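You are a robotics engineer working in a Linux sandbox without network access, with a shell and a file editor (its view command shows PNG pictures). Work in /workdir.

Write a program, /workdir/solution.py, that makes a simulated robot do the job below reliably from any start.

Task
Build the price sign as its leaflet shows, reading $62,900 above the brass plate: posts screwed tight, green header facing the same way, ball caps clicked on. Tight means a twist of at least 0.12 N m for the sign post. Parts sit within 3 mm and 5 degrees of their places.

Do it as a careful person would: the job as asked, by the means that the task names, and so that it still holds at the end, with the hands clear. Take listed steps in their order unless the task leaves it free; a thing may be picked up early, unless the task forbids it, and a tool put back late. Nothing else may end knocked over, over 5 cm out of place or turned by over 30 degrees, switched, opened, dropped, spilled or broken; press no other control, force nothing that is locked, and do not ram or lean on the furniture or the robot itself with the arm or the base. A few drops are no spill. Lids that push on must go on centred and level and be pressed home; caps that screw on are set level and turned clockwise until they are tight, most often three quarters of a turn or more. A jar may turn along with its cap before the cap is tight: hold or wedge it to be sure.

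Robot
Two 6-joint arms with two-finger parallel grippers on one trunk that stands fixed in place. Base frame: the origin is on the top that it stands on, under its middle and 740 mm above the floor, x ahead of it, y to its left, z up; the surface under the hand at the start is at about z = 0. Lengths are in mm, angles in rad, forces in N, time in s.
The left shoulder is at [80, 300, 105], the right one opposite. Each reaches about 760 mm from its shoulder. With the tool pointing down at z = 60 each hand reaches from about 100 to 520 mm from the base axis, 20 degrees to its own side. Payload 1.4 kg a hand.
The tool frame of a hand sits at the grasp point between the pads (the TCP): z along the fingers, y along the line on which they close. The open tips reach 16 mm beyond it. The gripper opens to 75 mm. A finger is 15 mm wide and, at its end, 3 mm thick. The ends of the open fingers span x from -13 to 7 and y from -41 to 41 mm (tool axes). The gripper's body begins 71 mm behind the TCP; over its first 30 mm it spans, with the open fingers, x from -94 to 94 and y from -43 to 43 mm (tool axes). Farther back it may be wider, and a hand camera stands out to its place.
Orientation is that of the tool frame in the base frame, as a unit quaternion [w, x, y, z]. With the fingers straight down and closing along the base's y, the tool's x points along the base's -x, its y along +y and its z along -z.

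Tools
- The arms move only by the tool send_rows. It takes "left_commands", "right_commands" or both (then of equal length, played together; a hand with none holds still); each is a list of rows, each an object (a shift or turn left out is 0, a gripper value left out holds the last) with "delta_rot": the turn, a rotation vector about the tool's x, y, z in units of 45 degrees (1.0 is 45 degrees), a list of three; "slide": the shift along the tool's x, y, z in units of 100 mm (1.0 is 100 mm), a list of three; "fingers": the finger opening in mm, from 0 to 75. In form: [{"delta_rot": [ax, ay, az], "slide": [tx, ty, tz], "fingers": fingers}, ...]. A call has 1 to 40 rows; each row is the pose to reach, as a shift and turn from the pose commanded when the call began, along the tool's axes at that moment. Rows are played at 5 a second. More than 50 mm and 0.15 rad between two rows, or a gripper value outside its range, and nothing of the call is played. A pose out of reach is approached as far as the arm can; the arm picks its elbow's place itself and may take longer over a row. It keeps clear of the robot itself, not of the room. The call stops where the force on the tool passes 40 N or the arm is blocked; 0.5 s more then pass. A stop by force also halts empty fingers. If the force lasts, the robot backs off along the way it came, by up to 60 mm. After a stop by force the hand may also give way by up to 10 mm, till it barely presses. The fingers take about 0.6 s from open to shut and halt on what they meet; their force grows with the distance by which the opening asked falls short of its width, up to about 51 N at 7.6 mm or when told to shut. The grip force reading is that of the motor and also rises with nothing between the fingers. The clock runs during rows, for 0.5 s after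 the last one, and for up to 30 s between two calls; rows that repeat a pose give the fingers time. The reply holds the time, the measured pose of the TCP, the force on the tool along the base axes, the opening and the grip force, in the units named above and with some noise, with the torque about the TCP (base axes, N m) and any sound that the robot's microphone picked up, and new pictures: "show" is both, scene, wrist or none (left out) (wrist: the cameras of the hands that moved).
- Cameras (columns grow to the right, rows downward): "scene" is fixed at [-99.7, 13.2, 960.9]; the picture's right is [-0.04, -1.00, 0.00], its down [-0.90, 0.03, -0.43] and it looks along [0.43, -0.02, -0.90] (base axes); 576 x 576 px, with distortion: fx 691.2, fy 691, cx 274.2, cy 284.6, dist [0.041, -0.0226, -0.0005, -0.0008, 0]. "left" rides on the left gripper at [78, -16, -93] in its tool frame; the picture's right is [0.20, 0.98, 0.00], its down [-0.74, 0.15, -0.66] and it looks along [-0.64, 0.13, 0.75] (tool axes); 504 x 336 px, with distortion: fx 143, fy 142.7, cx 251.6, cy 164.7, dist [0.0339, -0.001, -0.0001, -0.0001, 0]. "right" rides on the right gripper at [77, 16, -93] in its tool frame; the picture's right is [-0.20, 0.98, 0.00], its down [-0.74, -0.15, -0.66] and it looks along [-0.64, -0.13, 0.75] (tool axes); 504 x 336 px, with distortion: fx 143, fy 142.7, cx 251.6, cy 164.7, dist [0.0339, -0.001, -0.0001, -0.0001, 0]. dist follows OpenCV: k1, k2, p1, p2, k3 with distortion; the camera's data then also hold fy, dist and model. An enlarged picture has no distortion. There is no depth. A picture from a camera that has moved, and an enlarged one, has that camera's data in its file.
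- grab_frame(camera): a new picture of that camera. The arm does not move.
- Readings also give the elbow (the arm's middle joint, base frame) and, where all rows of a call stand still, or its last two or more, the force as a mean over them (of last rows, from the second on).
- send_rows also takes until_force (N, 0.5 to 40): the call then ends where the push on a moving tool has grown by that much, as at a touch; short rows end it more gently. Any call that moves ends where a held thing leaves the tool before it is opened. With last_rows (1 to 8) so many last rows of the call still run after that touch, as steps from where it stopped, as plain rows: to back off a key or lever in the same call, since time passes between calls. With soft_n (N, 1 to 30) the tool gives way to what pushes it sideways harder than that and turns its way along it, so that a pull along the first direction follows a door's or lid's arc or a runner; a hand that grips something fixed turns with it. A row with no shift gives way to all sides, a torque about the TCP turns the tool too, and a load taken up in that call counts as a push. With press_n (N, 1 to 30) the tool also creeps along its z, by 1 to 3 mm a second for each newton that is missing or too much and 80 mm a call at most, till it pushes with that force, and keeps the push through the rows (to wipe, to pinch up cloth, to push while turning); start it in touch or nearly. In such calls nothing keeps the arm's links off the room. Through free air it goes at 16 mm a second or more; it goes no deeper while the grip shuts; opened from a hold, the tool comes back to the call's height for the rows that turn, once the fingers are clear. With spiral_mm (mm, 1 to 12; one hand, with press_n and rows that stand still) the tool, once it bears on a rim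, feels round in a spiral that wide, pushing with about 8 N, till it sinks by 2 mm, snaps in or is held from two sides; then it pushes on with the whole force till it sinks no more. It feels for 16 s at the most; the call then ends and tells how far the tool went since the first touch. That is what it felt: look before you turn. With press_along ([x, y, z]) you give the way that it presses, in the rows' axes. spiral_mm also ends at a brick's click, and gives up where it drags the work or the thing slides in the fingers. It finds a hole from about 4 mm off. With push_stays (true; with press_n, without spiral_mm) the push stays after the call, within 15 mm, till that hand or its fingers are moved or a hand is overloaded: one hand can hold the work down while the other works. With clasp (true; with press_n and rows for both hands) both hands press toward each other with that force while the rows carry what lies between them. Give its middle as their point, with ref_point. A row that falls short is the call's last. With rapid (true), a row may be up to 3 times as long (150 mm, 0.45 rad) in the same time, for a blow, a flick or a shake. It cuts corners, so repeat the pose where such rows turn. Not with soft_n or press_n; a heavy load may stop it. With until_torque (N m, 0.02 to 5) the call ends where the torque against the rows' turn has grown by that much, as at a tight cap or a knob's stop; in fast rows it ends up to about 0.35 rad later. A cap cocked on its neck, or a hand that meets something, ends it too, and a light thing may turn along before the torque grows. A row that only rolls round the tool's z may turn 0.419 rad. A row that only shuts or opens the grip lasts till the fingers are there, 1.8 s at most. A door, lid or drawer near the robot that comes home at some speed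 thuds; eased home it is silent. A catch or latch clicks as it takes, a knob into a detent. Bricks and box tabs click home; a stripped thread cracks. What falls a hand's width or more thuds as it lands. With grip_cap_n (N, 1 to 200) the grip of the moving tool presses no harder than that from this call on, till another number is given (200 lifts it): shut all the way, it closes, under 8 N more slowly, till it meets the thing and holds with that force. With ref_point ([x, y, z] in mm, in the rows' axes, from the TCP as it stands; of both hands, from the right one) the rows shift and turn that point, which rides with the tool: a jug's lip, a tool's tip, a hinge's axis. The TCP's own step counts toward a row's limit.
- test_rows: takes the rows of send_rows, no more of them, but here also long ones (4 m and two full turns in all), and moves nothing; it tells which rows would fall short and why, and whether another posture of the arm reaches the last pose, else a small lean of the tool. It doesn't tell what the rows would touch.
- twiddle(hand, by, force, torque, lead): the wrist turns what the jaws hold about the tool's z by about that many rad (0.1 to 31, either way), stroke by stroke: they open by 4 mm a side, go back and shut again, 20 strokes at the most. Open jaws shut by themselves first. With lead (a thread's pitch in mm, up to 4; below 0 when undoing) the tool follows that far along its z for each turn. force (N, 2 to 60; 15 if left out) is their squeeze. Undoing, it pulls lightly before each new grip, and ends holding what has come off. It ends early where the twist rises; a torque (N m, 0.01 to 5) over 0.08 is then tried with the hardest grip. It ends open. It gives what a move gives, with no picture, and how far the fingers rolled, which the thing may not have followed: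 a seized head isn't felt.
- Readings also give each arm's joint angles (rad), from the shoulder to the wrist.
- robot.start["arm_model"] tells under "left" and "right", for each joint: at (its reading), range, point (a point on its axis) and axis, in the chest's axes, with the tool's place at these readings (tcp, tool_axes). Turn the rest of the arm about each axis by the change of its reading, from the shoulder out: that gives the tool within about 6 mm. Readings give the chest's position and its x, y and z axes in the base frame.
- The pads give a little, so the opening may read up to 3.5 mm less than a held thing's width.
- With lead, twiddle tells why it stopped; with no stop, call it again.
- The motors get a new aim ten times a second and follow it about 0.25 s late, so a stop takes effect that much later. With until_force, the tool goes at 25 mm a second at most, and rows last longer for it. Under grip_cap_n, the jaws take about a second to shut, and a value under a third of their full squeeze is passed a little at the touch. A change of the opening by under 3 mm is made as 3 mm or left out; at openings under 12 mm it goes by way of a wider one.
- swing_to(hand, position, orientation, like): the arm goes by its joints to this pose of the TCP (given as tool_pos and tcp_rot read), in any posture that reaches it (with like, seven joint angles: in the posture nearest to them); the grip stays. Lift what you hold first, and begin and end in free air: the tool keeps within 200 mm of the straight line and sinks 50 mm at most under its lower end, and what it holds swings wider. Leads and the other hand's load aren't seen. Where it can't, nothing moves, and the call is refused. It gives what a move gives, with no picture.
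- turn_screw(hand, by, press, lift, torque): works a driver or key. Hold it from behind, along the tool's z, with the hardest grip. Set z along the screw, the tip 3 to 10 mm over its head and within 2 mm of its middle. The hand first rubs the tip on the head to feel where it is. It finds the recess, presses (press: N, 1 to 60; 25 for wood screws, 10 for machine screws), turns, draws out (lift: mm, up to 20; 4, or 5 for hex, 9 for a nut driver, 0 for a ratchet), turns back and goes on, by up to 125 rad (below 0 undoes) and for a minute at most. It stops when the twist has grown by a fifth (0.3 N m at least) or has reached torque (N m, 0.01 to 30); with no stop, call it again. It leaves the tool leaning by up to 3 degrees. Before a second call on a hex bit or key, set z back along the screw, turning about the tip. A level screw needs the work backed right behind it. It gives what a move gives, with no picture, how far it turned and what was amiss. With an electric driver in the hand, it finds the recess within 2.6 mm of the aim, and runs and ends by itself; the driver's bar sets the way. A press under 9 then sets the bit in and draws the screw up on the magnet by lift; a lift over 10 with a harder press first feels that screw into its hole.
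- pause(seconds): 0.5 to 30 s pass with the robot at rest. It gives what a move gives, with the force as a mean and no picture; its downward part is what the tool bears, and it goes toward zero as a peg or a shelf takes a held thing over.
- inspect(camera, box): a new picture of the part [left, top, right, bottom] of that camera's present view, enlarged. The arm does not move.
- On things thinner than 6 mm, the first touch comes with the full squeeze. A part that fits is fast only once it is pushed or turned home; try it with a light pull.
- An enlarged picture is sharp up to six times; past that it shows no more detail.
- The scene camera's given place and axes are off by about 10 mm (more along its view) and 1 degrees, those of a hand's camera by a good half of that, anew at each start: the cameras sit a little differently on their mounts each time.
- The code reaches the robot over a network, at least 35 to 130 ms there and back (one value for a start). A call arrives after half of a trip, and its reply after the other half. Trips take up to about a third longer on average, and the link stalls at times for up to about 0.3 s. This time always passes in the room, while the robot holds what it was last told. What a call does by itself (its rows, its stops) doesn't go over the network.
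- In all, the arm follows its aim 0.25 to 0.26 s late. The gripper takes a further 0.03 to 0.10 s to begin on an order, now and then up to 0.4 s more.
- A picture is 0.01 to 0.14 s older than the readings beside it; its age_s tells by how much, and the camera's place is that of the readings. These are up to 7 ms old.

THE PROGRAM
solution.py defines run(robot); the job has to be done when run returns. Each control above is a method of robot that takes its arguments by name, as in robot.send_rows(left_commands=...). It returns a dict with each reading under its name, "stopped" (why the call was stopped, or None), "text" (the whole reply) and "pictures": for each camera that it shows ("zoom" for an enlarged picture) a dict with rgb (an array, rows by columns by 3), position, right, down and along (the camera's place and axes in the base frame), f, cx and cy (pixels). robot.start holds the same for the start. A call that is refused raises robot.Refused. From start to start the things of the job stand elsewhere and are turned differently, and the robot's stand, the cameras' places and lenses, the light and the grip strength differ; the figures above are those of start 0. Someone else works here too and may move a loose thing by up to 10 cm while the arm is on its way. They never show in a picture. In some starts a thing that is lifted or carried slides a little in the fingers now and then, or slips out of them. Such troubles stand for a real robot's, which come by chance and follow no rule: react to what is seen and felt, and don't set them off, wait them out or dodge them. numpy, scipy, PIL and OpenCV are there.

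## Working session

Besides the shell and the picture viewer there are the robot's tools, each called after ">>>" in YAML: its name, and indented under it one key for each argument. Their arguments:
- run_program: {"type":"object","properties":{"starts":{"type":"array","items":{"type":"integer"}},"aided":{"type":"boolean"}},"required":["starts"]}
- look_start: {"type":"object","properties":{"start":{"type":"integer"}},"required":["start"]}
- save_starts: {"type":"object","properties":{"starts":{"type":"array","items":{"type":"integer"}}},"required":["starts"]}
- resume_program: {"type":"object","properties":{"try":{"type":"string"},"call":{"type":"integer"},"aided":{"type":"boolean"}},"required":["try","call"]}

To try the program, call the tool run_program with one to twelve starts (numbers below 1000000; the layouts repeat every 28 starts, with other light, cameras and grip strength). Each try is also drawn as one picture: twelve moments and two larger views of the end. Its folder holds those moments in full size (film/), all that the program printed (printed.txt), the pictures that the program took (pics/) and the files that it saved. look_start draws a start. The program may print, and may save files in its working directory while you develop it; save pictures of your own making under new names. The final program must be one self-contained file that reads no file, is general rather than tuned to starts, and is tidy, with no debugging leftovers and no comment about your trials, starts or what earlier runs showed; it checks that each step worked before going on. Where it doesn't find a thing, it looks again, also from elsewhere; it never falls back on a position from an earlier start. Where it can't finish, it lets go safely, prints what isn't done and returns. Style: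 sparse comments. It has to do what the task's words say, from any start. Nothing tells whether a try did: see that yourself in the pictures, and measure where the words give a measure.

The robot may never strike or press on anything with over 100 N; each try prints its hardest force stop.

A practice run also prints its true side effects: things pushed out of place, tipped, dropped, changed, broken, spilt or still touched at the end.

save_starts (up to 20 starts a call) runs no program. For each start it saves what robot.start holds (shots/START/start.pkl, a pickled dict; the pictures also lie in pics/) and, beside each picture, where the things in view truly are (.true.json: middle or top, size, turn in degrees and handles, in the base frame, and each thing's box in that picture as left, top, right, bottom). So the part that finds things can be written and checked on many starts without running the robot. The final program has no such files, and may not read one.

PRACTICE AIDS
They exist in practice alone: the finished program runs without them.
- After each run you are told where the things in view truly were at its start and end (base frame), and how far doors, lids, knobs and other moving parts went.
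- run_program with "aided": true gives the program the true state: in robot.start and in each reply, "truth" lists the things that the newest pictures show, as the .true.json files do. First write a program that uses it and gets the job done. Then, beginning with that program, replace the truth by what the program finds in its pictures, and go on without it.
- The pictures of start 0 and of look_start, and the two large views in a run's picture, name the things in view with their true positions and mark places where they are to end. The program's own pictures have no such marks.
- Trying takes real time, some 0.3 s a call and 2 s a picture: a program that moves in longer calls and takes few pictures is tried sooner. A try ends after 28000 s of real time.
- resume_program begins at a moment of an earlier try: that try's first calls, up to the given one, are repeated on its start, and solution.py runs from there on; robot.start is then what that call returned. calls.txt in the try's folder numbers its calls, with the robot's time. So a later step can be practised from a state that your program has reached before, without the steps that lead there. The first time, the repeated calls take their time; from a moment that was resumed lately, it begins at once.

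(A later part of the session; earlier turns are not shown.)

```bash
cd /workdir; cat src/a_geom.py src/b_vision.py src/c_chain.py
```

```text
import contextlib
import copy
import itertools
import re
from collections import Counter, namedtuple

import cv2
import numpy as np
from scipy.linalg import block_diag
from scipy.spatial import ConvexHull
from scipy.spatial.distance import cdist
from scipy.spatial.transform import Rotation

# ---------------------------------------------------------------- geometry

X, Y, Z = np.eye(3)
DEG = np.pi / 180
inv = np.linalg.inv
norm = np.linalg.norm


def unit(v):
    return v / np.maximum(norm(v, axis=-1, keepdims=True), 1e-12)


def rot(v):
    return cv2.Rodrigues(np.asarray(v, float))[0]


def rotvec(R):
    return Rotation.from_matrix(R[:3, :3]).as_rotvec()


def upright(R):
    u, _, v = np.linalg.svd(R)
    return u @ v


def skew(v):
    return np.array([[0, -v[2], v[1]], [v[2], 0, -v[0]], [-v[1], v[0], 0]])


def pose(R=np.eye(3), p=(0, 0, 0)):
    T = np.eye(4)
    T[:3, :3], T[:3, 3] = R, p
    return T


def shift(x=0., y=0., z=0.):
    return pose(p=(x, y, z))


def turn(axis, angle):
    return pose(rot(axis * angle))


def flat(x, y, yaw, z=0.):
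    return pose(rot(Z * yaw), (x, y, z))


def twist(v):
    return pose(rot(v[3:6]), v[:3])


def untwist(T):
    return np.r_[T[:3, 3], rotvec(T)]


def adjoint(T):
    R = T[:3, :3]
    return np.block([[R, skew(T[:3, 3]) @ R], [np.zeros((3, 3)), R]])


def apply(T, pts):
    return np.asarray(pts) @ T[:3, :3].T + T[:3, 3]


def yaw_of(T):
    return np.arctan2(T[1, 0], T[0, 0])


def angle_between(a, b):
    return np.arccos(np.clip(unit(a) @ unit(b), -1, 1))


def blend(A, B, t):
    return pose(A[:3, :3] @ rot(t * rotvec(inv(A) @ B)), (1 - t) * A[:3, 3] + t * B[:3, 3])


class Solid:
    """A convex body with its faces and edges."""

    def __init__(self, pts):
        self.pts = pts = np.asarray(pts, float)
        hull = ConvexHull(pts)
        self.planes = hull.equations[np.unique(hull.equations.round(4) + 0., axis=0, return_index=True)[1]]
        edges = []
        for i, (corners, others) in enumerate(zip(hull.simplices, hull.neighbors)):
            for k, j in enumerate(others):
                n, m = hull.equations[i, :3], hull.equations[j, :3]
                if i < j and n @ m < 0.99999:
                    edges.append([*pts[np.delete(corners, k)], n, m])
        self.edges = np.array(edges)
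        crate = np.c_[np.r_[np.eye(3), -np.eye(3)], np.r_[-pts.max(0), pts.min(0)]]
        self.bounds = crate if len(self.planes) > 10 else np.unique(np.r_[crate, self.planes].round(4) + 0., axis=0)

    def outline(self, eye, step):
        """Points on the silhouette seen from eye, with their tangents and outward directions."""
        a, b, n, m = self.edges.transpose(1, 0, 2)
        rim = (((eye - a) * n).sum(1) > 0) != (((eye - a) * m).sum(1) > 0)
        return sample_edges(a[rim], b[rim], (n + m)[rim], step)

    def hides(self, eye, pts, reach=0.995):
        """Whether the sight line from eye to each point passes through this body."""
        height = self.planes[:, :3] @ eye + self.planes[:, 3]
        rate = (pts - eye) @ self.planes[:, :3].T
        rate[np.abs(rate) < 1e-9] = 1e-9
        t = -height / rate
        enter = np.where(rate < 0, t, 0).max(1)
        return enter < np.minimum(np.where(rate > 0, t, np.inf).min(1), reach)

    def distance(self, pts):
        """A lower bound on the distance of points from this body."""
        return np.max(self.bounds[:, :3] @ pts.T + self.bounds[:, 3:], 0)

    def heights(self, T, pts):
        """How high this body, placed at T, rises over points; 0 beside it and where it spans them high up."""
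        planes = self.bounds @ inv(T)
        upward = planes[:, 2] > -1e-6
        z = -(pts[..., :2] @ planes[:, :2].T + planes[:, 3]) / np.where(upward, planes[:, 2] + 2e-6, planes[:, 2])
        high, low = z[..., upward].min(-1), z[..., ~upward].max(-1)
        return np.where(low < np.minimum(high, 40), high, 0)


def sample_edges(a, b, outward, step):
    count = np.maximum(1, np.round(norm(b - a, axis=1) / step)).astype(int)
    k = np.repeat(np.arange(len(a)), count)
    t = (np.arange(len(k)) - np.repeat(np.cumsum(count) - count, count) + 0.5) / count[k]
    return a[k] + t[:, None] * (b - a)[k], unit(b - a)[k], unit(outward)[k]


def box(x, y, z):
    return Solid(list(itertools.product(x, y, z)))


def lathe(*profile, sides=24, x=0.):
    a = np.arange(sides) * 2 * np.pi / sides
    return Solid([(x + r * np.cos(t), r * np.sin(t), z) for r, z in profile for t in a])


def passes_near(eye, pts, centres, radii):
    """Whether the sight line from eye to each point meets one of the balls."""
    length = norm(pts - eye, axis=1)[:, None]
    ahead = (pts - eye) @ (centres - eye).T / length
    nearest = np.clip(ahead, 0, length)
    return (((centres - eye) ** 2).sum(1) - 2 * nearest * ahead + nearest ** 2 < np.square(radii)).any(1)


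class Shape:
    """Convex solids of given materials; rims are the edges of openings in upward faces."""

    def __init__(self, *solids, rims=()):
        self.solids, self.rims = solids, np.array(rims, float).reshape(-1, 3, 3)
        self.material = solids[0][1]
        self.pts = np.vstack([solid.pts for solid, _ in solids])
        self.centre = (self.pts.min(0) + self.pts.max(0)) / 2
        self.radius = norm(self.pts - self.centre, axis=1).max()
        self.skin = self.on_edges(8, 13)

    def on_edges(self, step, cell):
        """Points along the edges, one to a cell at most."""
        edges = np.vstack([solid.edges for solid, _ in self.solids])
        pts = np.vstack([self.pts, sample_edges(edges[:, 0], edges[:, 1], edges[:, 2], step)[0]])
        return pts[np.unique((pts / cell).round(), axis=0, return_index=True)[1]]

    def hides(self, eye, pts, reach=0.995):
        hidden = passes_near(eye, pts, self.centre[None], self.radius)
        if hidden.any():
            hidden[hidden] = np.any([solid.hides(eye, pts[hidden], reach) for solid, _ in self.solids], 0)
        return hidden

    def distance(self, pts):
        return np.min([solid.distance(pts) for solid, _ in self.solids], 0)

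    def contours(self, eye, step):
        """For each material: visible points of the outline, their tangents and their outward directions."""
        for solid, material in self.solids:
            p, tangent, out = solid.outline(eye, step)
            side = np.cross(tangent, unit(p - eye))
            side = unit(side * np.sign((side * out).sum(1))[:, None])
            keep = np.ones(len(p), bool)
            for other, stuff in self.solids:
                if other is not solid:
                    keep &= ~other.hides(eye, p + 0.6 * side, np.inf if stuff == material else 0.999)
            yield material, p[keep], tangent[keep], side[keep]
        if len(self.rims) and eye[2] > self.rims[0, 0, 2]:
            p, tangent, out = sample_edges(*self.rims.transpose(1, 0, 2), step)
            keep = ~self.hides(eye, p + 0.3 * Z)
            yield "rim", p[keep], tangent[keep], out[keep]


# ---------------------------------------------------------------- pictures

def chroma(rgb):
    level = np.log(rgb + 4.)
    return level[..., 0] - level[..., 1], level[..., 1] - level[..., 2]


def ramp(x, low, high):
    return np.clip((x - low) / (high - low), 0, 1)


def table_colour(rgb):
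    """The colour of the commonest chroma among the pixels of middling brightness."""
    rgb = cv2.blur(rgb.astype(np.float32), (5, 5))
    level = rgb.mean(-1)
    rgb = rgb[(level > 0.55 * np.percentile(level, 80)) & (level < 235)]
    uv = np.stack(chroma(rgb), 1)
    near = np.ones(len(uv), bool)
    for radius in (0.12, 0.08, 0.05):
        off = norm(uv - np.median(uv[near], 0), axis=1)
        near = off <= max(radius, off.min())
    u, v = np.median(uv[near], 0)
    return (np.median(rgb[near, 1]) + 4) * np.exp([u, 0, -v]) - 4


def likeness(material, rgb, table):
    """How well colours fit a material, from 0 to 1, judged against the colour of the grey table."""
    u, v = (a - b for a, b in zip(chroma(rgb), chroma(table)))
    level = rgb.mean(-1)
    if material == "red":
        return ramp(u - 0.7 * np.maximum(v, 0), 0.06, 0.20)
    if material == "green":
        return ramp(0.5 * np.minimum(v, 0.15) - u, 0.11, 0.24)
    if material == "brass":
        return ramp(v - 0.3 * np.maximum(u - 0.3, 0), 0.11, 0.28)
    if material == "bright brass":
        return ramp(v, 0.40, 0.65)
    if material == "plate":
        return ramp(v, 0.28, 0.50) * (1 - likeness("red", rgb, table))
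    if material == "wood":
        return ramp(v, 0.08, 0.20) * ramp(u, 0.0, 0.08) * ramp(v - 0.7 * u, -0.05, 0.03)
    if material == "dark":
        return ramp(-level, -115, -80) * ramp(-np.abs(u), -0.25, -0.15) * ramp(-v, -0.2, -0.08)
    grey = ramp(-np.abs(u), -0.22, -0.12) * ramp(-v, -0.24, -0.12)
    return grey * (ramp(level / table.mean(), 1.15, 1.35) if material == "paper" else ramp(level, 35, 60))


def camera_pose(shot):
    return pose(upright(np.array([shot["right"], shot["down"], shot["along"]], float).T), shot["position"])


class Picture:
    """A shot with its lens; its pose follows what is believed about the camera that took it."""

    def __init__(self, shot, camera):
        self.rgb = cv2.GaussianBlur(shot["rgb"].astype(np.float32), (0, 0), 0.7)
        self.camera = self.frame = camera
        if camera.arm:
            camera.arm.stand(camera_pose(shot) @ inv(camera.mount))
        self.f = np.array([shot["f"], shot.get("fy", shot["f"])])
        self.c = np.array([shot["cx"], shot["cy"]]) - 0.5
        self.k = np.array(shot.get("dist", np.zeros(5)), float)
        self.size = np.array(self.rgb.shape[1::-1])

    @property
    def pose(self):
        return self.frame.pose

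    def distort(self, xy):
        k, x, y = self.k, xy[..., 0], xy[..., 1]
        r = np.minimum(x * x + y * y, 6.)
        s = 1 + r * (k[0] + r * (k[1] + r * k[4]))
        return np.stack([x * s + 2 * k[2] * x * y + k[3] * (r + 2 * x * x),
                         y * s + 2 * k[3] * x * y + k[2] * (r + 2 * y * y)], -1)

    def project(self, pts):
        """Pixels of points given in the camera's frame."""
        return self.distort(pts[..., :2] / np.maximum(pts[..., 2:], 1.)) * self.f + self.c

    def pixels(self, pts):
        return self.project(apply(inv(self.pose), pts))

    def on_plane(self, px, z):
        """Where the sight lines of pixels meet the level z."""
        seen = (np.asarray(px, float) - self.c) / self.f
        xy = seen.copy()
        for _ in range(8):
            xy += 0.9 * (seen - self.distort(xy))
        C = self.pose
        ray = np.concatenate([xy, np.ones_like(xy[..., :1])], -1) @ C[:3, :3].T
        return C[:3, 3] + ray * (z - C[2, 3]) / np.minimum(ray[..., 2:], -1e-3)

    def inside(self, px, margin=2):
        return ((px >= margin) & (px < self.size - 1 - margin)).all(-1)

    def colours(self, px):
        px = px.astype(np.float32)
        return cv2.remap(self.rgb, px[..., 0], px[..., 1], cv2.INTER_LINEAR, borderMode=cv2.BORDER_REPLICATE)

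    def likeness(self, material, rgb=None):
        return likeness(material, self.rgb if rgb is None else rgb, self.camera.table)

    def face(self, T, x, y, z, least=0.12):
        """The colours, over ranges of x and z, on a part of the plane y of a thing at T; None unless it faces the camera."""
        across, up = np.meshgrid(np.arange(*x), np.arange(*z))
        pts = apply(T, np.stack([across, np.full(up.shape, y), up], -1))
        px = self.pixels(pts)
        facing = unit(self.pose[:3, 3] - pts.mean((0, 1))) @ -T[:3, 1]
        return self.colours(px) if facing > least and self.inside(px).all() else None

    def silhouette(self, shape, T):
        """A mask of the shape at T and the pixel of the mask's corner; None if it is far out of view."""
        local = inv(self.pose) @ T
        hulls = [self.project(apply(local, solid.pts)) for solid, _ in shape.solids]
        low, high = np.floor(np.vstack(hulls).min(0)), np.ceil(np.vstack(hulls).max(0))
        if (high - low > 3 * self.size).any() or apply(local, shape.pts)[:, 2].min() < 10:
            return None
        return painted([px - low for px in hulls], (high - low + 1).astype(int)), low.astype(int)

    def mask(self, shape, T):
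        local = inv(self.pose) @ T
        frames = [apply(local, np.vstack(np.linspace(solid.edges[:, 0], solid.edges[:, 1], 9))) for solid, _ in shape.solids]
        return painted([self.project(pts[pts[:, 2] > 10]) for pts in frames], self.size)


def painted(groups, size):
    """A mask of the convex hulls of groups of pixels."""
    mask = np.zeros(size[::-1], np.uint8)
    for px in filter(len, groups):
        cv2.fillConvexPoly(mask, cv2.convexHull((np.clip(px, -9000, 9000) * 16).round().astype(np.int32)), 1, shift=4)
    return mask


def read_glyph(face):
    """The sign that fits a tile's face (x from -21, z from 14) best, and how well it fits."""
    def strokes(image):
        return cv2.GaussianBlur(image, (0, 0), 1.2) - cv2.GaussianBlur(image, (0, 0), 6)

    level = face.mean(-1)
    ink = strokes(1 - level / cv2.morphologyEx(level, cv2.MORPH_CLOSE, np.ones((9, 9))))
    fits = {}
    for sign, lines in GLYPHS.items():
        drawn = np.zeros((46, 36), np.float32)
        cv2.polylines(drawn, [np.int32(line).reshape(-1, 2) - np.int32([-18, 17]) for line in lines], False, 1, 2)
        fits[sign] = cv2.matchTemplate(ink, strokes(drawn), cv2.TM_CCOEFF_NORMED).max()
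    log("   glyph", sorted(((round(float(v), 2), k) for k, v in fits.items()), reverse=True)[:3])  #dbg
    return max(fits.items(), key=lambda item: item[1])


def end_taper(face):
    """By how many mm a light tile, shown at four pixels to the mm, is narrower at its first end than at its last."""
    if face is None:
        return 0
    level = face.mean(-1)
    widths = ramp(level / np.median(level[40:-40, 40:-40]), 0.8, 0.9).sum(1) / 4
    rows = np.flatnonzero(widths > 32)
    return widths[rows[-8:-2]].mean() - widths[rows[2:8]].mean() if len(rows) > 200 else 0


def window(image, corner, size):
    """A part of an image, filled with zeros where it reaches beyond it."""
    move = np.array([[1., 0, -corner[0]], [0, 1, -corner[1]]])
    return cv2.warpAffine(image, move, (int(size[0]), int(size[1])), flags=cv2.INTER_NEAREST)


def best_overlap(pic, votes, shape, T, play):
    """Slide a shape over the table, by play mm at most, to where it covers the most votes.

    Returns their sum, the share of the silhouette that this makes, and the new pose.
    """
    outline = pic.silhouette(shape, T)
    if outline is None:
        return 0, 0, T
    mask, corner = outline
    centre = apply(T, shape.centre)
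    reach = int(np.clip(play * pic.f[0] / norm(centre - pic.pose[:3, 3]), 2, 200))
    area = window(votes, corner - reach, np.array(mask.shape[::-1]) + 2 * reach)
    _, gain, _, spot = cv2.minMaxLoc(cv2.matchTemplate(area, mask.astype(np.float32), cv2.TM_CCORR))
    moved = pic.on_plane(pic.pixels(centre) + spot - reach, centre[2])
    return gain, gain / mask.sum(), shift(*(moved - centre)) @ T


def patches(pic, votes, least):
    """The middles of the connected patches of positive votes that show at least so many mm² of table."""
    mask = cv2.morphologyEx((votes > 0).astype(np.uint8), cv2.MORPH_CLOSE, np.ones((3, 3)))
    _, _, stats, middles = cv2.connectedComponentsWithStats(mask)
    stats, middles = stats[1:], middles[1:]
    scale = norm(pic.on_plane(middles, 20) - pic.pose[:3, 3], axis=1) / pic.f[0]
    area = stats[:, cv2.CC_STAT_AREA] * scale ** 2
    return [middles[k] for k in np.argsort(-area) if area[k] > least and stats[k, cv2.CC_STAT_AREA] > 8]


def best_pose(pic, votes, shape, rest, middle, settle=None):
    """The pose of a shape in one way of resting that best explains the votes round a pixel, as best_overlap gives it.

    With settle, which turns a pose on the bare table into one on what stands there, the shape may also lean.
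    """
    def attempt(T, play):
        gain, fill, slid = best_overlap(pic, votes, shape, T, play)
        for _ in range(2 if settle else 0):
            gain, fill, slid = best_overlap(pic, votes, shape, settle(shape, below(slid, T)), 8)
        return gain, fill, slid, below(slid, T)

    def below(slid, T):
        return shift(*(apply(slid, shape.centre) - apply(T, shape.centre))[:2]) @ T

    stance, yaws = rest
    centre = apply(stance, shape.centre)
    spot = pic.on_plane(middle, centre[2])
    T = max((attempt(flat(*spot[:2], yaw) @ shift(*-centre[:2]) @ stance, 0.7 * shape.radius + 10) for yaw in yaws),
            key=lambda trial: trial[0])[3]
    about = shift(*apply(T, shape.centre))
    return max((attempt(about @ turn(Z, angle) @ inv(about) @ T, 10)[:3]
                for angle in np.linspace(-1, 1, 7) * min(0.15, 10 / shape.radius)), key=lambda trial: trial[0])


def pixel_rates(pic, T, p, normal):
    """How fast the points p of a shape at T (camera frame) move along the normals under a twist of the shape."""
    q = apply(T, p)
    px = pic.project(q)
    rate = np.stack([((pic.project(q + 0.01 * axis) - px) * normal).sum(1) / 0.01 for axis in T[:3, :3].T], 1)
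    return np.c_[rate, np.cross(p, rate)]


def find_edges(pic, T, shape, doubt, hidden):
    """Match the outline of a shape at T (camera frame), whose twist has the covariance doubt, to edges.

    Returns, for each match, the shape's point and tangent, the edge's pixel and normal, the pixels searched
    and the least scatter to expect; and how many points were sought.
    """
    eye = inv(T)[:3, 3]
    width = 2 if pic.f[0] < 250 else 3
    step = np.clip(5 * norm(eye - shape.centre) / pic.f[0], shape.radius / 60, 6)
    found, sought = [np.zeros((0, 12))], 0
    for material, p, tangent, out in shape.contours(eye, step):
        q = apply(T, p)
        keep = (q[:, 2] > 15) & pic.inside(pic.project(q), 2 * width)
        if keep.any():
            keep[keep] = ~hidden(p[keep]) & ~hidden(p[keep] + 2 * out[keep] + (material == "rim") * 0.5 * Z)
        p, q, tangent, out = p[keep], q[keep], tangent[keep], out[keep]
        px = pic.project(q)
        along = unit(pic.project(q + 0.1 * tangent @ T[:3, :3].T) - px)
        normal = along[:, ::-1] * (1, -1)
        normal *= np.sign(((pic.project(q + 0.1 * out @ T[:3, :3].T) - px) * normal).sum(1))[:, None]
        rates = pixel_rates(pic, T, p, normal)
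        spread = np.sqrt(((rates @ doubt) * rates).sum(1))
        scale = norm(rates[:, :3], axis=1)
        scatter = np.maximum(0.5, 0.15 * scale)
        reach = np.minimum(3 * spread + np.maximum(3, 4 * scatter), 90)
        keep = (spread < 2 * scale) & (scale > 1) if material == "rim" else np.ones(len(p), bool)
        if not keep.any():
            continue
        p, tangent, px, along, normal, reach, scatter = (a[keep] for a in (p, tangent, px, along, normal, reach, scatter))
        where, seen = strongest_edges(pic, material, px, along, normal, reach, width)
        found.append(np.c_[p, tangent, px + where[:, None] * normal, normal, reach, scatter][seen])
        sought += len(p)
    return np.split(np.vstack(found), [3, 6, 8, 10, 11], axis=1), sought


def strongest_edges(pic, material, px, along, normal, reach, width):
    """How far along each normal the material ends, and whether such an edge was seen."""
    span = int(reach.max()) + 2 * width + 1
    offsets = np.arange(-span, span + 1)
    line = px[:, None] + offsets[None, :, None] * normal[:, None]
    profile = np.mean([pic.colours(line + s * along[:, None]) for s in (-1.5, 0, 1.5)], 0)
    smooth = cv2.blur(profile, (width, 1), anchor=(0, 0))
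    mid = np.arange(2 * width, len(offsets) - 2 * width)
    inner, outer = smooth[:, mid - 2 * width + 1], smooth[:, mid + width]
    slope = norm(profile[:, mid + 1] - profile[:, mid - 1], axis=-1)
    if material == "rim":
        gate = ramp(np.log((inner[..., 0] + 4) / (outer[..., 0] + 4)), 0.05, 0.2)
    elif material == "white":
        gate = pic.likeness(material, inner) * ramp(norm(inner - outer, axis=-1), 5, 15)
    elif material == "dark":
        gate = pic.likeness(material, inner) * ramp(outer.mean(-1) / (inner.mean(-1) + 4), 1.1, 1.4)
    else:
        inside, outside = (np.maximum(pic.likeness(material, rgb), (material == "red") * pic.likeness("plate", rgb))
                           for rgb in (inner, outer))
        gate = ramp(inside - outside, 0.2, 0.6)
    if material == "brass":
        brighter = pic.likeness("bright brass", inner) - pic.likeness("bright brass", outer)
        gate = np.maximum(gate, 0.6 * outside * ramp(brighter, 0.5, 0.9))
    if material == "green":
        greener = ramp(chroma(outer)[0] - chroma(inner)[0], 0.01, 0.06)
        gate = np.maximum(gate, 0.7 * greener * ramp(outer.mean(-1) / (inner.mean(-1) + 4), 1.1, 1.4))
    peak = np.zeros(slope.shape, bool)
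    peak[:, 1:-1] = (slope[:, 1:-1] >= slope[:, :-2]) & (slope[:, 1:-1] > slope[:, 2:])
    far = np.abs(offsets[mid]) / reach[:, None]
    score = peak * gate * np.sqrt(slope) * (1 - 0.5 * far ** 2) * (far <= 1) * pic.inside(line[:, mid], width)
    best = np.clip(score.argmax(1), 1, len(mid) - 2)
    a, b, c = (slope[np.arange(len(px)), best + d] for d in (-1, 0, 1))
    return offsets[mid][best] + 0.5 * (a - c) / np.minimum(a - 2 * b + c, -1e-6), score.max(1) > 1.2


# ---------------------------------------------------------------- kinematics

class Chain:
    """The kinematics of one arm as its model gives them; all methods take batches."""

    JOINTS = [0, 1, 3, 4, 5, 6]

    def __init__(self, start, side):
        model = start["arm_model"][side]
        chest = pose(np.array(start["chest axes"], float).T, start["chest position"])
        self.at = np.array(model["at"])[self.JOINTS]
        self.limits = np.array(model["range"])[self.JOINTS].T
        self.points = apply(chest, np.array(model["point"])[self.JOINTS])
        self.axes = unit(np.array(model["axis"])[self.JOINTS] @ chest[:3, :3].T)
        self.home = pose(upright(chest[:3, :3] @ np.array(model["tool_axes"]).T), apply(chest, model["tcp"]))
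        p, a = self.points, self.axes
        self.wrist = p[5] + a[5] * ((p[4] - p[5]) @ a[5])

    def forward(self, q, base=np.eye(4)):
        """The tool's pose, and a point and the direction of each joint's axis."""
        q = np.asarray(q, float)
        T = np.broadcast_to(base, q.shape[:-1] + (4, 4))
        points, axes = [], []
        for j, (p, a) in enumerate(zip(self.points, self.axes)):
            points.append(T[..., :3, :3] @ p + T[..., :3, 3])
            axes.append(T[..., :3, :3] @ a)
            angle, K = (q[..., j] - self.at[j])[..., None, None], skew(a)
            link = np.zeros(T.shape)
            link[..., :3, :3] = np.eye(3) + np.sin(angle) * K + (1 - np.cos(angle)) * (K @ K)
            link[..., :3, 3], link[..., 3, 3] = p - link[..., :3, :3] @ p, 1
            T = T @ link
        return T @ self.home, np.stack(points, -2), np.stack(axes, -2)

    def inverse(self, T):
        """Joint angles with the elbow up; not a number where the pose is out of reach."""
        p, a = self.points, self.axes
        ahead = unit(np.cross(a[1], Z))
        side = np.cross(Z, ahead)
        move = T @ inv(self.home)
        wrist = move[..., :3, :3] @ self.wrist + move[..., :3, 3] - p[0]
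        bearing = np.arctan2(wrist @ side, wrist @ ahead)
        c, s = np.cos(bearing), np.sin(bearing)
        roll = move[..., :3, :3] @ a[5]

        def plane(v):
            return v @ ahead + 1j * v[..., 2]

        def turned(v):
            return c * (v @ ahead) + s * (v @ side) + 1j * v[..., 2]

        pitch = -np.angle(turned(roll) / plane(a[5]))
        across = np.arcsin(np.clip(c * (roll @ side) - s * (roll @ ahead), -1, 1))
        upper, fore = plane(p[2] - p[1]), plane(p[3] - p[2])
        span = turned(wrist) - plane(self.wrist - p[3]) * np.exp(-1j * pitch) - plane(p[1] - p[0])
        cosine = (abs(span) ** 2 - abs(upper) ** 2 - abs(fore) ** 2) / (2 * abs(upper) * abs(fore))
        elbow = np.arccos(np.where(abs(cosine) < 0.985, cosine, np.nan)) + np.angle(fore / upper)
        with np.errstate(invalid="ignore"):
            shoulder = -np.angle(span / (upper + fore * np.exp(-1j * elbow)))
        q = self.at + np.stack([bearing * np.sign(a[0, 2]), shoulder, elbow, pitch - shoulder - elbow,
                                (across - np.arcsin(a[5] @ side)) * np.sign(np.cross(a[4], a[5]) @ side), 0 * c], -1)
        short = self.forward(q)[0]
        q[..., 5] += np.sign(a[5] @ self.home[:3, 2]) * np.arctan2((short[..., :3, 1] * T[..., :3, 0]).sum(-1),
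                                                                  (short[..., :3, 0] * T[..., :3, 0]).sum(-1))
        return q

    def margin(self, q):
        return np.nan_to_num(np.minimum(q - self.limits[0], self.limits[1] - q).min(-1), nan=-9.)
```

```bash
cd /workdir; cat src/d_parts.py src/e_belief.py
```

```text
# ---------------------------------------------------------------- the parts and the gripper

PRICE, HEADING = "$62900", "heading"
PLINTH_TOP, SLOT_FLOOR, RACK_FLOOR, STUD_X = 26, 12.5, 5, 162
POST_FOOT, POST_SHOULDER, POST_TOP, BAR, BALL = 26.8, 69, 93, 12, 24.5
ABOVE, FROM_THE_HEAD = 28, range(10)
SPARE = 12  # Grasps of this cost and more only serve to get a fallen thing out of a tight spot.
DOWN = pose(np.diag([-1., 1, -1]))

# The strokes on a tile's face: x from its middle and z from its foot, in turn.
GLYPHS = {
    "$": [[1, 59, 1, 22], [10, 50, 5, 53, -4, 53, -9, 48, -5, 43, 6, 39, 10, 33, 6, 28, -4, 28, -9, 32]],
    "0": [[0, 57, 6, 55, 10, 47, 10, 35, 6, 27, 0, 24, -6, 27, -11, 35, -11, 47, -6, 55, 0, 57]],
    "1": [[-7, 50, 1, 57, 1, 24]],
    "2": [[-14, 51, -10, 56, -3, 57, 3, 54, 5, 48, 2, 41, -14, 25, 5, 25], [14, 26, 12, 20]],
    "3": [[-9, 53, -3, 57, 5, 56, 9, 50, 7, 44, -1, 42, 7, 40, 11, 33, 7, 26, -1, 24, -9, 29]],
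    "4": [[5, 24, 5, 57, -11, 34, 11, 34]],
    "5": [[9, 56, -8, 56, -9, 42, 0, 45, 8, 42, 10, 35, 7, 27, 0, 24, -6, 25, -10, 29]],
    "6": [[7, 57, 0, 57, -6, 53, -10, 44, -11, 34, -7, 27, 0, 24, 7, 27, 11, 34, 7, 41, 0, 43, -7, 41, -11, 34]],
    "7": [[-10, 56, 10, 56, -3, 24]],
    "8": [[0, 42, -8, 47, -7, 54, 0, 57, 7, 54, 8, 47, 0, 42, -10, 36, -8, 27, 0, 24, 8, 27, 10, 36, 0, 42]],
    "9": [[-7, 24, 0, 25, 6, 28, 10, 37, 11, 48, 7, 55, 0, 57, -7, 55, -11, 48, -7, 41, 0, 39, 7, 41, 11, 48]],
}

Grasp = namedtuple("Grasp", "pose width gap cost back")
Kind = namedtuple("Kind", "name shape rests grasps round", defaults=((), False))


def slot_rims(count, pitch, z):
    rims = []
    for x, s in itertools.product((np.arange(count) - (count - 1) / 2) * pitch, (-1, 1)):
        rims.append([(x - 21.6, s * 4.6, z), (x + 21.6, s * 4.6, z), -s * Y])
        rims.append([(x + s * 21.6, -4.6, z), (x + s * 21.6, 4.6, z), -s * X])
    return rims


def lying(shape, T, count):
    """A resting pose on the table and the headings to try for it."""
    return shift(z=-apply(T, shape.pts)[:, 2].min()) @ T, np.arange(count) * 2 * np.pi / count


def grasps(at, closing, width, ahead, tilts, back=0., cost=0., opening=22, ways=(1, -1)):
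    """Grasps from back mm behind a point: the fingers close along a line and point ahead, tilted about that line."""
    axes = [(way * closing, rot(way * closing * tilt * DEG) @ ahead, tilt) for way in ways for tilt in tilts]
    return [Grasp(pose(np.c_[np.cross(y, z), y, z], at - back * z), width, width + opening,
                  cost + (tilt / 45) ** 2 * (not back), back) for y, z, tilt in axes]


def tile_grasps():
    """By the faces from the head; then, to right a tile, by the faces from a side, by the edges and by the ends."""
    def across(at, closing, width, tilts, cost, opening):
        return [grasp for side in (Y, -Y) for tilt in tilts
                for grasp in grasps(at, closing, width, side, [tilt], 13.5 + 0.087 * abs(tilt), cost, opening)]

    found, fan = grasps(60 * Z, Y, 8, -Z, (0, -15, 15, -30, 30)), (0, -14, 14, -28, 28, -43, 43)
    found += grasps(43 * Z, Y, 8, -Z, (-45, 45), 18, 5) + grasps(33 * Z, Y, 8, -Z, (-90, 90), 14, 5)
    for z in (30, 52):
        found += across(z * Z, X, 42, (-43, -25, 25, 43), 8 + (z < 40), 16)
    found += across(33 * Z, X, 42, [0], 8, 14)
    for x, z in itertools.product((-11, 0, 11), (11, 33, 55)):
        found += grasps(x * X + z * Z, Y, 8, -Z, range(0, 360, 20), 16, SPARE + np.hypot(x, z - 33) / 10, 13)
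    for z in (8, 20, 33, 46, 58):
        found += across(z * Z, X, 42, fan, SPARE + abs(z - 33) / 10, 9)
    for x in (-12, 0, 12):
        found += across(x * X + 33 * Z, Z, 66, fan, SPARE + 1 + abs(x) / 6, 9)
    return found


def post_grasps():
    """From the top; then from the side, for one that lies."""
    found = grasps(66 * Z, Y, 20, -Z, [0], ways=[1])
    found += grasps(45 * Z, Y, 20, -Z, (-45, 45, -58, 58, -90, 90), 9, 3, 18, [1])
    for z in (10, 27, 45, 62):
        found += grasps(z * Z, Y, 20, -Z, [s * tilt for tilt in range(45, 136, 15) for s in (-1, 1)], 11, SPARE, 10, [1])
    return found


def header_grasps():
    """By the gable; then by the upper edge of the bar, for one that lies."""
    found = grasps(58 * Z, Y, 8, -Z, (0, -12, 12, -24, 24, -36, 36))
    for x, side in itertools.product((0, -30, 30), (Y, -Y)):
        found += grasps(x * X + 6 * Z - 6 * side, Z, BAR, side, (0, -18, 18), 15.5, SPARE + abs(x) / 10, 10)
    return found


def cap_grasps():
    """By the ball; then by the ends."""
    tilts = [s * tilt for tilt in (15, 32, 50, 60, 72, 85, 100, 115, 130, 145) for s in (-1, 1)]
    return grasps(BALL * Z, Y, 25, -Z, tilts, 7, ways=[1]) + grasps(18 * Z, Z, 36, X, [0], 7, 2)


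def make_kinds():
    level, along = np.eye(4), np.arange(0, 180, 4) * DEG
    plinth = Shape((box((-180, 180), (-36, 36), (3.3, PLINTH_TOP)), "red"),
                   *[(lathe((4, PLINTH_TOP), (4, 36.5), (3, 38), x=x), "brass") for x in (-STUD_X, STUD_X)],
                   rims=slot_rims(6, 47, PLINTH_TOP))
    rack = Shape((box((-215, 215), (-24.1, 24.1), (0, 16)), "wood"), rims=slot_rims(8, 52, 16))
    leaflet = Shape((Solid([(x, y + t, z) for x in (-210, 210) for t in (0, 3) for y, z in ((0, 0), (130, 266))]), "paper"))
    tile = Shape((box((-21, 21), (-4, 4), (0, 66)), "white"))
    gable = Solid([(x, y, z) for y in (-4, 4) for x, z in ((-125, BAR), (125, BAR), (125, 44), (-125, 44), (0, 80))])
    header = Shape((box((-180, 180), (-16, 16), (0, BAR)), "green"), (gable, "green"))
    post = Shape((lathe((10.7, 0), (10.7, 12), (10, POST_SHOULDER)), "brass"),
                 (lathe((4, POST_SHOULDER), (4, 91.5), (3, POST_TOP)), "brass"))
    cap = Shape((lathe((10.4, 0), (10.4, 12.5), (7, 16)), "brass"),
                (lathe((7, 15), (12.3, 22), (12.5, 27.5), (9.5, 32), (3, 36)), "brass"))
    fallen = [(lying(tile, turn(axis, s * np.pi / 2), 1)[0], along[::3]) for s in (1, -1) for axis in (X, Y)]
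    return (Kind("plinth", plinth, [(level, along)]),
            Kind("rack", rack, [(level, along)]),
            Kind("leaflet", leaflet, [(level, np.arange(-120, -59, 4) * DEG)]),
            Kind("tile", tile, [(level, along[::3]), *fallen], tile_grasps()),
            Kind("header", header, [(level, along), *(lying(header, turn(X, s * 100 * DEG), 90) for s in (1, -1))], header_grasps()),
            Kind("post", post, [(level, [0]), lying(post, turn(Y, np.pi / 2), 24)], post_grasps(), True),
            Kind("cap", cap, [lying(cap, turn(Y, 85 * DEG), 24), (level, [0])], cap_grasps(), True))


PLINTH, RACK, LEAFLET, TILE, HEADER, POST, CAP = make_kinds()


def usual_grasps(kind):
    return [k for k, grasp in enumerate(kind.grasps) if grasp.cost < SPARE]


def stances(kind):
    """The ways to set a thing down on the table: its pose when let go, its pose at rest, and a cost.

    A fallen header is let go tilted on an edge of its bar, from where it rocks upright.
    """
    rocking = [shift(y=-s * 16) @ turn(X, s * 30 * DEG) @ shift(y=s * 16) for s in (1, -1) if kind is HEADER]
    return [(rest, rest, 3 * (kind is TILE)) for rest, _ in kind.rests] + [(T, np.eye(4), 5) for T in rocking]


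def finger_kind(side):
    def section(z, back, front, thick, bevel):
        return [(back, 0, z), (front + bevel, side * min(bevel, 1), z), (front, side * thick, z),
                (back, side * min(thick, 5), z)]

    tip, middle, root = section(16, -5.5, 6, 3, 0), section(-13, -26.5, 7, 8, 3), section(-35, -37, 8, 16.5, 0)
    return Kind("finger", Shape((Solid(tip + middle), "dark"), (Solid(middle + root), "dark")), ())


FINGERS = {side: finger_kind(side) for side in (-1, 1)}
FINGER_BALLS = np.array([(x, y, z, r) for z, y, r, xs in (
    (14, 1.5, 2, (-4, 4)), (7, 2, 3, (-9, 4)), (-1, 3, 3.5, (-14, -5, 4)), (-13, 4, 5, (-22, -9, 4)),
    (-24, 6, 7, (-29, -13, 2)), (-36, 8, 9, (-45, -30, -15, 0)), (-47, 9, 11, (-64, -44)),
    (-59, 9, 13, (-83, -58, -32, -4))) for x in xs], float)
PALM_BALLS = np.array([(x, y, -86, 16) for x in (-79, -55, -31, -7) for y in (-28, 0, 28)]
                      + [(-43, 0, -118, 44), (25, 0, -100, 16), (50, 0, -100, 16)])
TRUNK = Shape((lathe((52, 0), (52, 115), sides=8), "dark"), (box((-200, 24), (-24, 24), (95, 500)), "dark"))


def rack_slot(k):
    return shift((k - 3.5) * 52, 0, RACK_FLOOR)


def plinth_slot(k):
    return shift((k - 2.5) * 47, 0, SLOT_FLOOR)


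# ---------------------------------------------------------------- what is believed about poses

SEEN, BIAS = 0.4, 0.8


class Belief:
    """A Kalman filter over the errors of all frames: cameras, arms and things. It is also the world's frame."""

    pose, located = np.eye(4), True

    def __init__(self):
        self.x, self.P = np.zeros(0), np.zeros((0, 0))

    def rates(self):
        return np.zeros((6, len(self.x)))

    def enrol(self, count):
        self.x, self.P = np.pad(self.x, (0, count)), np.pad(self.P, (0, count))
        return np.arange(len(self.x) - count, len(self.x))

    def fade(self, at, keep, sigma):
        """Keep that share of some errors and add new doubt to them."""
        self.x[at] *= keep
        self.P[at] *= np.reshape(keep, (-1, 1))
        self.P[:, at] *= keep
        self.P[at, at] += np.square(sigma)

    def observe(self, pictures, things, blockers, doubt=None, nudge=0):
        """Learn from the outlines of things; tells for each thing in view what share of its outline was found.

        The search begins a nudge away from the errors believed so far.
        """
        prior, failed, things = self.x, {}, list(things)
        while things:
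            self.x = prior
            P, shares = self.align(pictures, things, blockers, doubt, nudge)
            log("  saw", {t.name: round(float(s), 2) for t, s in shares.items()})  #dbg
            worst = min(shares, key=shares.get, default=None)
            if worst is None or shares[worst] > SEEN:
                self.P = P
                return failed | shares
            failed[worst] = shares[worst]
            things = [thing for thing in shares if thing is not worst]
        self.x = prior
        return failed

    def state(self):
        return self.x.copy(), self.P.copy()

    def restore(self, state):
        self.x, self.P = (part.copy() for part in state)

    def align(self, pictures, things, blockers, doubt, nudge):
        prior, P, shares = self.x, self.P, {}
        self.x = prior + nudge
        for width in (1, 0.65, 0.4, 0.22, 0.1, 0.03):
            placed = [(blocker, blocker.pose) for blocker in blockers]
            terms = [Sighting(pic, thing, placed, width, doubt, P * (width < 1)) for pic in pictures for thing in things]
            things = [thing for thing in things if sum(t.sought for t in terms if t.thing is thing) >= 12]
            terms = [term for term in terms if term.thing in things]
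            if not terms:
                self.x = prior
                return self.P, {}
            for tight in (1, 0.6, 0.4):
                H, weight, pull, blur = zip(*(term.linearise(tight) for term in terms))
                H, weight, blur = np.vstack(H), block_diag(*weight), np.diag(np.concatenate(blur) ** 2)
                gain = self.P @ H.T @ inv(np.eye(len(H)) + weight @ (H @ self.P @ H.T + blur))
                self.x = prior + gain @ (weight @ H @ (self.x - prior) - np.concatenate(pull))
            P = self.P - gain @ weight @ H @ self.P
        for thing in things:
            mine = [term for term in terms if term.thing is thing]
            shares[thing] = sum(term.fitting() for term in mine) / sum(term.sought for term in mine)
        return (P + P.T) / 2, shares


class Sighting:
    """The edges that one picture shows of one thing."""

    def __init__(self, pic, thing, blockers, width, doubt, P):
        self.pic, self.thing = pic, thing
        T, H = self.relative()
        doubt = H @ (thing.belief.P * width ** 2 + P) @ H.T if doubt is None else np.diag(np.square(doubt * width))
        eye, place = pic.pose[:3, 3], thing.pose

        def hidden(pts):
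            pts = apply(place, pts)
            return np.any([b.hides(B, eye, pts) for b, B in blockers if b is not thing] + [np.zeros(len(pts))], 0)

        found, self.sought = find_edges(pic, T, thing.shape, doubt, hidden)
        self.p, tangent, self.px, self.normal = found[:4]
        self.reach, self.scatter = found[4][:, 0], found[5][:, 0]
        lines = np.c_[tangent, np.cross(self.p, tangent)].round(1)
        self.lines = (np.unique(lines, axis=0)[:, None] == lines).all(-1)

    def relative(self):
        """The thing's pose in the camera's frame, and how its twist there depends on the errors."""
        T = self.thing.pose
        return inv(self.pic.pose) @ T, adjoint(inv(T)) @ (self.thing.rates() - self.pic.frame.rates())

    def misfit(self, T):
        return ((self.pic.project(apply(T, self.p)) - self.px) * self.normal).sum(1)

    def linearise(self, tight):
        T, H = self.relative()
        r, J = self.misfit(T), pixel_rates(self.pic, T, self.p, self.normal)
        spread = np.maximum(self.scatter, 0.3 * tight * self.reach)
        w = 1 / (1 + (r / (1.5 * spread)) ** 2) ** 2 / (2.5 * spread) ** 2
        both, on_line = np.c_[J, r], self.lines * w
        shared = on_line @ both / np.sqrt(on_line.sum(1) + 1 / (BIAS * (self.lines * self.scatter).max(1, initial=0)) ** 2)[:, None]
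        sums = both.T @ (w[:, None] * both) - shared.T @ shared
        blur = 0.08 + 0.15 * norm(T[:3, 3]) / self.pic.f[0]
        return H, sums[:6, :6], sums[:6, 6], blur * np.repeat([1, 1 / self.thing.shape.radius], 3)

    def fitting(self):
        return (np.abs(self.misfit(self.relative()[0])) < 3 * self.scatter).sum()


def doubts(x, y, z, about_x, about_y, about_z):
    return np.array([x, y, z, about_x * DEG, about_y * DEG, about_z * DEG])


def on_table(slide, spin):
    return doubts(slide, slide, 0, 0, 0, spin)


IN_SLOT = doubts(0.4, 0.4, 0.3, 1.5, 0.3, 0.7)
SCREWED = doubts(0.1, 0.1, 0.7, 0.1, 0.1, 0)
GRIPPED = doubts(0.7, 0.3, 0.7, 0.5, 1.5, 0.5)
SLIDING = doubts(4, 0.3, 4, 1, 8, 1)
LEANING = doubts(0, 0, 10, 12, 12, 0)
ROLLING = doubts(2.5, 1, 2.5, 12, 12, 12)


class Frame:
    """A pose that rides on a parent frame; its error is a twist along the parent's axes about a pivot."""

    def __init__(self, belief):
        self.belief, self.at, self.parent = belief, belief.enrol(6), None
        self.pivot, self.rest = np.eye(4), turn(Z, -np.pi / 2)

    def attach(self, parent, rel, sigma, pivot=None):
        self.parent, self.pivot = parent, shift(*(rel[:3, 3] if pivot is None else pivot))
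        self.rest = inv(self.pivot) @ rel
        self.belief.fade(self.at, 0, sigma)

    def loosen(self, sigma):
        self.belief.fade(self.at, 1, sigma)

    @property
    def located(self):
        return self.parent is not None and self.parent.located

    @property
    def rel(self):
        return self.pivot @ twist(self.belief.x[self.at]) @ self.rest

    @property
    def pose(self):
        return self.parent.pose @ self.rel

    def rates(self):
        """How the world twist of this frame depends on the errors."""
        J = self.parent.rates()
        J[:, self.at] = adjoint(self.parent.pose @ self.pivot @ shift(*self.belief.x[self.at[:3]]))
        return J


class Thing(Frame):
    def __init__(self, belief, kind):
        super().__init__(belief)
        self.kind, self.shape, self.name = kind, kind.shape, kind.name
        self.sign = self.former_sign = self.former_place = self.grasp = self.site = None
        self.seen = True

    def lose(self):
        self.former_sign, self.former_place, self.seen = self.sign or self.former_sign, self.pose[:3, 3], True
        self.parent = self.sign = self.site = None

    def points(self):
        return apply(self.pose, self.shape.pts)

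    def redefine(self, turned):
        """Relabel the sides of a symmetric thing."""
        self.rest = self.rest @ turned

    def hides(self, T, eye, pts):
        back = inv(T)
        return self.shape.hides(apply(back, eye), apply(back, pts))


class Camera(Frame):
    """The scene camera, or the camera of an arm."""

    def __init__(self, belief, name, shot, arm=None):
        super().__init__(belief)
        self.name, self.arm, self.table = name, arm, table_colour(shot["rgb"])
        self.mount = inv(arm.read) @ camera_pose(shot) if arm else camera_pose(shot)
        self.attach(arm or belief, self.mount, doubts(6, 6, 6, 0.6, 0.6, 0.6) if arm else doubts(10, 10, 16, 1, 1, 1))
        self.lens = Picture(shot, self)
```

```bash
cd /workdir; cat src/f_arm.py
```

```text
# ---------------------------------------------------------------- an arm

class Arm:
    """One arm: its readings, how it truly stands beside them, and its moves. Poses and angles are true ones."""

    PLAY, located = 0.0015, True
    STIFFNESS, WRIST_TORQUE = np.repeat([500., 20.], 3), 1.6

    def __init__(self, robot, belief, side):
        self.robot, self.belief, self.name = robot, belief, side
        self.chain = Chain(robot.start, side)
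        self.offset, self.sag, self.play = (belief.enrol(6) for _ in range(3))
        self.base = Frame(belief)
        self.base.attach(belief, np.eye(4), 0, self.chain.points[0] * (1, 1, 0))
        self.doubt(1)
        self.fingers = {s: Thing(belief, kind) for s, kind in FINGERS.items()}
        self.read_q = self.held = self.cache = self.aim = None
        self.barred, self.missed, self.snapped = [], [], False
        self.take(robot.start)
        self.camera = Camera(belief, side, robot.start["pictures"][side], self)
        outward = flat(*self.chain.points[0, :2], np.sign(self.chain.points[0, 1]) * 70 * DEG)
        self.rest = self.chain.inverse(outward @ shift(350, 0, 260) @ DOWN @ turn(Y, -40 * DEG))

    def doubt(self, share):
        """Add that share of the first doubt about how the arm stands."""
        self.base.loosen(share * doubts(5, 5, 4, 0.8, 0.8, 0.3))
        for at, sigma in ((self.offset, np.repeat([0.008, 0.028], 3)), (self.sag, 0.006), (self.play, self.PLAY)):
            self.belief.fade(at, 1, share * sigma)

    def take(self, reply):
        def reading(key):
            return np.array(reply[f"{self.name}_{key}"], float)

        self.gap, self.force, self.moment = float(reading("finger_gap")), reading("wrist_force"), reading("moment")
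        self.angles = reading("joint angles")[Chain.JOINTS]
        self.stand(pose(Rotation.from_quat(np.roll(reading("tcp_rot"), -1)).as_matrix(), reading("tool_pos")))
        self.aim = self.read
        heard = str(reply.get("heard", ""))
        self.snapped = "snap" in heard or self.snapped and "pop" not in heard
        for s, finger in self.fingers.items():
            finger.attach(self, shift(y=s * self.gap / 2), 0)
        return reply

    def stand(self, read):
        q = self.chain.inverse(read)
        q = q if np.abs(q - self.angles).max() < 0.08 else self.angles
        if self.read_q is not None:
            keep = np.exp(-np.abs(q - self.read_q) / 0.5 - norm(q - self.read_q) / 2)
            self.belief.fade(self.play, keep, self.PLAY * np.sqrt(1 - keep ** 2))
        self.read, self.read_q, self.load = read, q, self.loads(q)

    def loads(self, q):
        """The weight's lever on each joint, roughly 1 at full reach."""
        T, points, axes = self.chain.forward(q)
        masses = [(T[..., :3, :3] @ [-40, 0, -110] + T[..., :3, 3], 6),
                  ((points[..., 2, :] + points[..., 3, :]) / 2, 3), ((points[..., 1, :] + points[..., 2, :]) / 2, 2)]
        return sum((np.cross(at[..., None, :] - points, -Z) * axes).sum(-1) * (np.arange(6) < joints)
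                   for at, joints in masses) / 400

    def bend(self, load):
        x = self.belief.x
        return x[self.offset] + x[self.sag] * load + x[self.play]

    @property
    def q(self):
        return self.read_q + self.bend(self.load)

    def forward(self, q):
        return self.chain.forward(q, self.base.pose)

    def inverse(self, T):
        return self.chain.inverse(inv(self.base.pose) @ T)

    def stance(self):
        key = np.r_[self.q, self.belief.x[self.base.at]]
        if self.cache is None or (self.cache[0] != key).any():
            self.cache = key, self.forward(self.q), {}
        return self.cache[1]

    @property
    def pose(self):
        return self.stance()[0]

    def rates(self):
        _, points, axes = self.stance()
        screws = np.c_[np.cross(points, axes), axes].T
        J = self.base.rates()
        J[:, self.offset], J[:, self.sag], J[:, self.play] = screws, screws * self.load, screws
        return J

    def readings_for(self, q):
        return q - self.bend(self.loads(q - self.bend(self.load)))

    def margin(self, q):
        return self.chain.margin(self.readings_for(q))

    def tool_balls(self, gap):
        """Centres and radii of balls that enclose the gripper, for each opening; the fingers come first."""
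        fingers = np.r_[FINGER_BALLS * [1, -1, 1, 1], FINGER_BALLS]
        balls = np.vstack([fingers, PALM_BALLS, [*self.camera.rel[:3, 3], 23]])
        opening = np.pad(np.sign(fingers[:, 1:2]) * Y / 2, ((0, len(balls) - len(fingers)), (0, 0)))
        return balls[:, :3] + np.asarray(gap)[..., None, None] * opening, balls[:, 3]

    def balls(self, q, gap):
        """Centres and radii of balls that enclose the gripper and the links."""
        (T, points, _), (tool, radii) = self.forward(q), self.tool_balls(gap)
        links = [points[..., j, :] * (1 - t) + points[..., j + 1, :] * t
                 for j, steps in ((1, 4), (2, 5), (3, 2), (4, 1)) for t in np.arange(steps) / steps][1:]
        centres = tool @ np.swapaxes(T[..., :3, :3], -1, -2) + T[..., None, :3, 3]
        return np.concatenate([centres, np.stack(links, -2)], -2), np.r_[radii, np.full(len(links), 48)]

    def own_room(self, q, centres, radii):
        """How far balls are from the arm's own upper link, column and foot plate."""
        points = self.forward(q)[1]
        foot, gaps = points[:, :1] * (1, 1, 0), []
        for a, b, radius in ((points[:, 1:2], points[:, 2:3], 38), (foot, points[:, 1:2], 52),
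                             (foot + 20 * X - 85 * Y, foot + 20 * X + 85 * Y, 28)):
            t = np.clip(((centres - a) * (b - a)).sum(-1) / ((b - a) ** 2).sum(-1), 0, 1)
            gaps.append(norm(centres - a - t[..., None] * (b - a), axis=-1) - radii - radius)
        return np.min(gaps, (0, 2))

    def hides(self, _, eye, pts):
        self.stance()
        if self.gap not in self.cache[2]:
            self.cache[2][self.gap] = self.balls(self.q, self.gap)
        centres, radii = self.cache[2][self.gap]
        keep = (radii > 8) & (norm(centres - eye, axis=1) > radii + 20)
        return passes_near(eye, pts, centres[keep], radii[keep] + 0.008 * norm(centres[keep] - eye, axis=1))

    def commands(self, rows, **extra):
        return {f"{self.name}_commands": [{"delta_rot": (rotvec(D) * 4 / np.pi).tolist(),
                                           "slide": (D[:3, 3] / 100).tolist(), **extra} for D in rows]}

    def send(self, rows, fingers=None, bearing=False, **options):
        """Play rows, given as poses relative to the aim: where the tool tends to come to rest under its command.

        With bearing, something below may keep the tool from getting down to its aim.
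        """
        extra = {} if fingers is None else {"fingers": float(np.clip(fingers, 0, 75))}
        aim = self.aim @ rows[-1]
        reply = self.take(self.robot.send_rows(**self.commands(rows, **extra), **options))
        short = shift(z=(aim - self.read)[2, 3])
        if "row's line" in (reply["stopped"] or ""):
            self.aim = inv(short) @ aim
        elif not (reply["stopped"] or fell_short(reply)):
            share = min(1, 0.3 + norm(untwist(rows[-1]) * np.repeat([1, 200], 3)) / 80)
            self.aim = blend(aim, short @ self.read if bearing else self.read, share)
        log(f"  {self.name} {len(rows)} rows", options, "at", self.pose[:3, 3].round(1), "F", self.force, "M", self.moment, "gap", self.gap, reply["stopped"], reply["clock"])  #dbg
        return reply

    def rollable(self, angles):
        """The last of these turns about the tool's z that the robot can make."""
        if len(angles):
            text = self.robot.test_rows(**self.commands([turn(Z, angle) for angle in angles]))["text"]
            short = re.search(r"fall short: row (\d+)", text)
            angles = angles[:int(short[1]) - 1] if short else angles
        return angles[-1] if len(angles) else 0.

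    def reaches(self, q):
        rows = self.rows_to(np.linspace(self.q, q, 21)[1:])
        return "no clear posture" not in self.robot.test_rows(**self.commands(rows))["text"]

    def rows_to(self, qs):
        model = self.chain.forward(self.read_q)[0]
        return inv(self.aim) @ self.read @ inv(model) @ self.chain.forward(self.readings_for(qs))[0]

    def follow(self, path, **options):
        """Go through a list of joint angles; returns the last reply."""
        fine = np.vstack([np.linspace(a, b, int(np.abs(b - a).max() / 0.01) + 2) for a, b in zip(path, path[1:])])
        T = self.chain.forward(fine)[0]
        steps = np.maximum(norm(np.diff(T[:, :3, 3], axis=0), axis=1) / 32, norm(np.diff(T[:, :3, :3], axis=0), axis=(1, 2)) / 0.15)
        way = np.r_[0, np.cumsum(steps)]
        count = int(way[-1]) + 1
        marks = np.r_[np.linspace(0, way[-1], count + 1)[1:-1], way[-1] - min(0.3, way[-1] / count / 2), way[-1]]
        qs = np.stack([np.interp(marks, way, angles) for angles in fine.T], 1)
        parts = np.array_split(qs, (len(qs) - 1) // 24 + 1)
        for part in parts:
            rows = self.rows_to(part)
            rows = np.concatenate([between(np.eye(4), rows[0], 40), rows[1:]])
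            reply = self.send(rows, **{k: v for k, v in options.items() if k != "show" or part is parts[-1]})
            if reply["stopped"]:
                break
        return reply

    def row_to(self, T):
        row = self.rows_to(self.inverse(T))
        return inv(self.pose) @ T if np.isnan(row).any() else row

    def move(self, T, step=25., hold=0, **options):
        """Go straight to a pose nearby."""
        goal = self.row_to(T)
        return self.send(between(np.eye(4), goal, step) + [goal] * hold, **options)

    def press(self, point, force):
        """Push straight down at a point for as long as it sinks, then ease off.

        The soft joints are led past their angles by as much as that force bends them.
        """
        (start, points, axes), sunk = self.stance(), 0
        levers = (np.cross(point - points, -Z) * axes).sum(1) / 1000
        lead = levers * min(force, self.WRIST_TORQUE / np.abs(levers[3:]).max()) / self.STIFFNESS
        for _ in range(8):
            goal = self.rows_to(self.inverse(shift(z=-sunk - 2) @ start) + lead)
            aim = self.aim @ goal
            if not self.send(between(np.eye(4), goal, 4) + [goal])["stopped"]:
                self.aim = aim
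            before, sunk = sunk, (start - self.pose)[2, 3]
            log("  press", force, (self.pose - start)[:3, 3].round(1))  #dbg
            if self.snapped or sunk - before < 0.6 or norm((start - self.pose)[:2, 3]) > 5:
                break
        self.move(shift(z=-sunk) @ start, bearing=True)

    def grip(self, gap, **options):
        return self.send([np.eye(4)] * 3, fingers=gap, **options)

    def roll(self, angle, step, **options):
        return self.send([turn(Z, a) for a in np.linspace(0, angle, int(abs(angle) / step) + 2)[1:]], **options)

    def lost_hold(self):
        return self.held is not None and self.gap < self.held.kind.grasps[self.held.grasp].width - 5


def fell_short(reply):
    return "out of reach" in reply["text"]


def between(A, B, step):
    """Poses from just after A to B, at most step mm apart."""
    count = int(max(norm(B[:3, 3] - A[:3, 3]) / step, norm(rotvec(inv(A) @ B)) / 0.12)) + 1
    return [blend(A, B, t) for t in np.arange(1, count + 1) / count]
```

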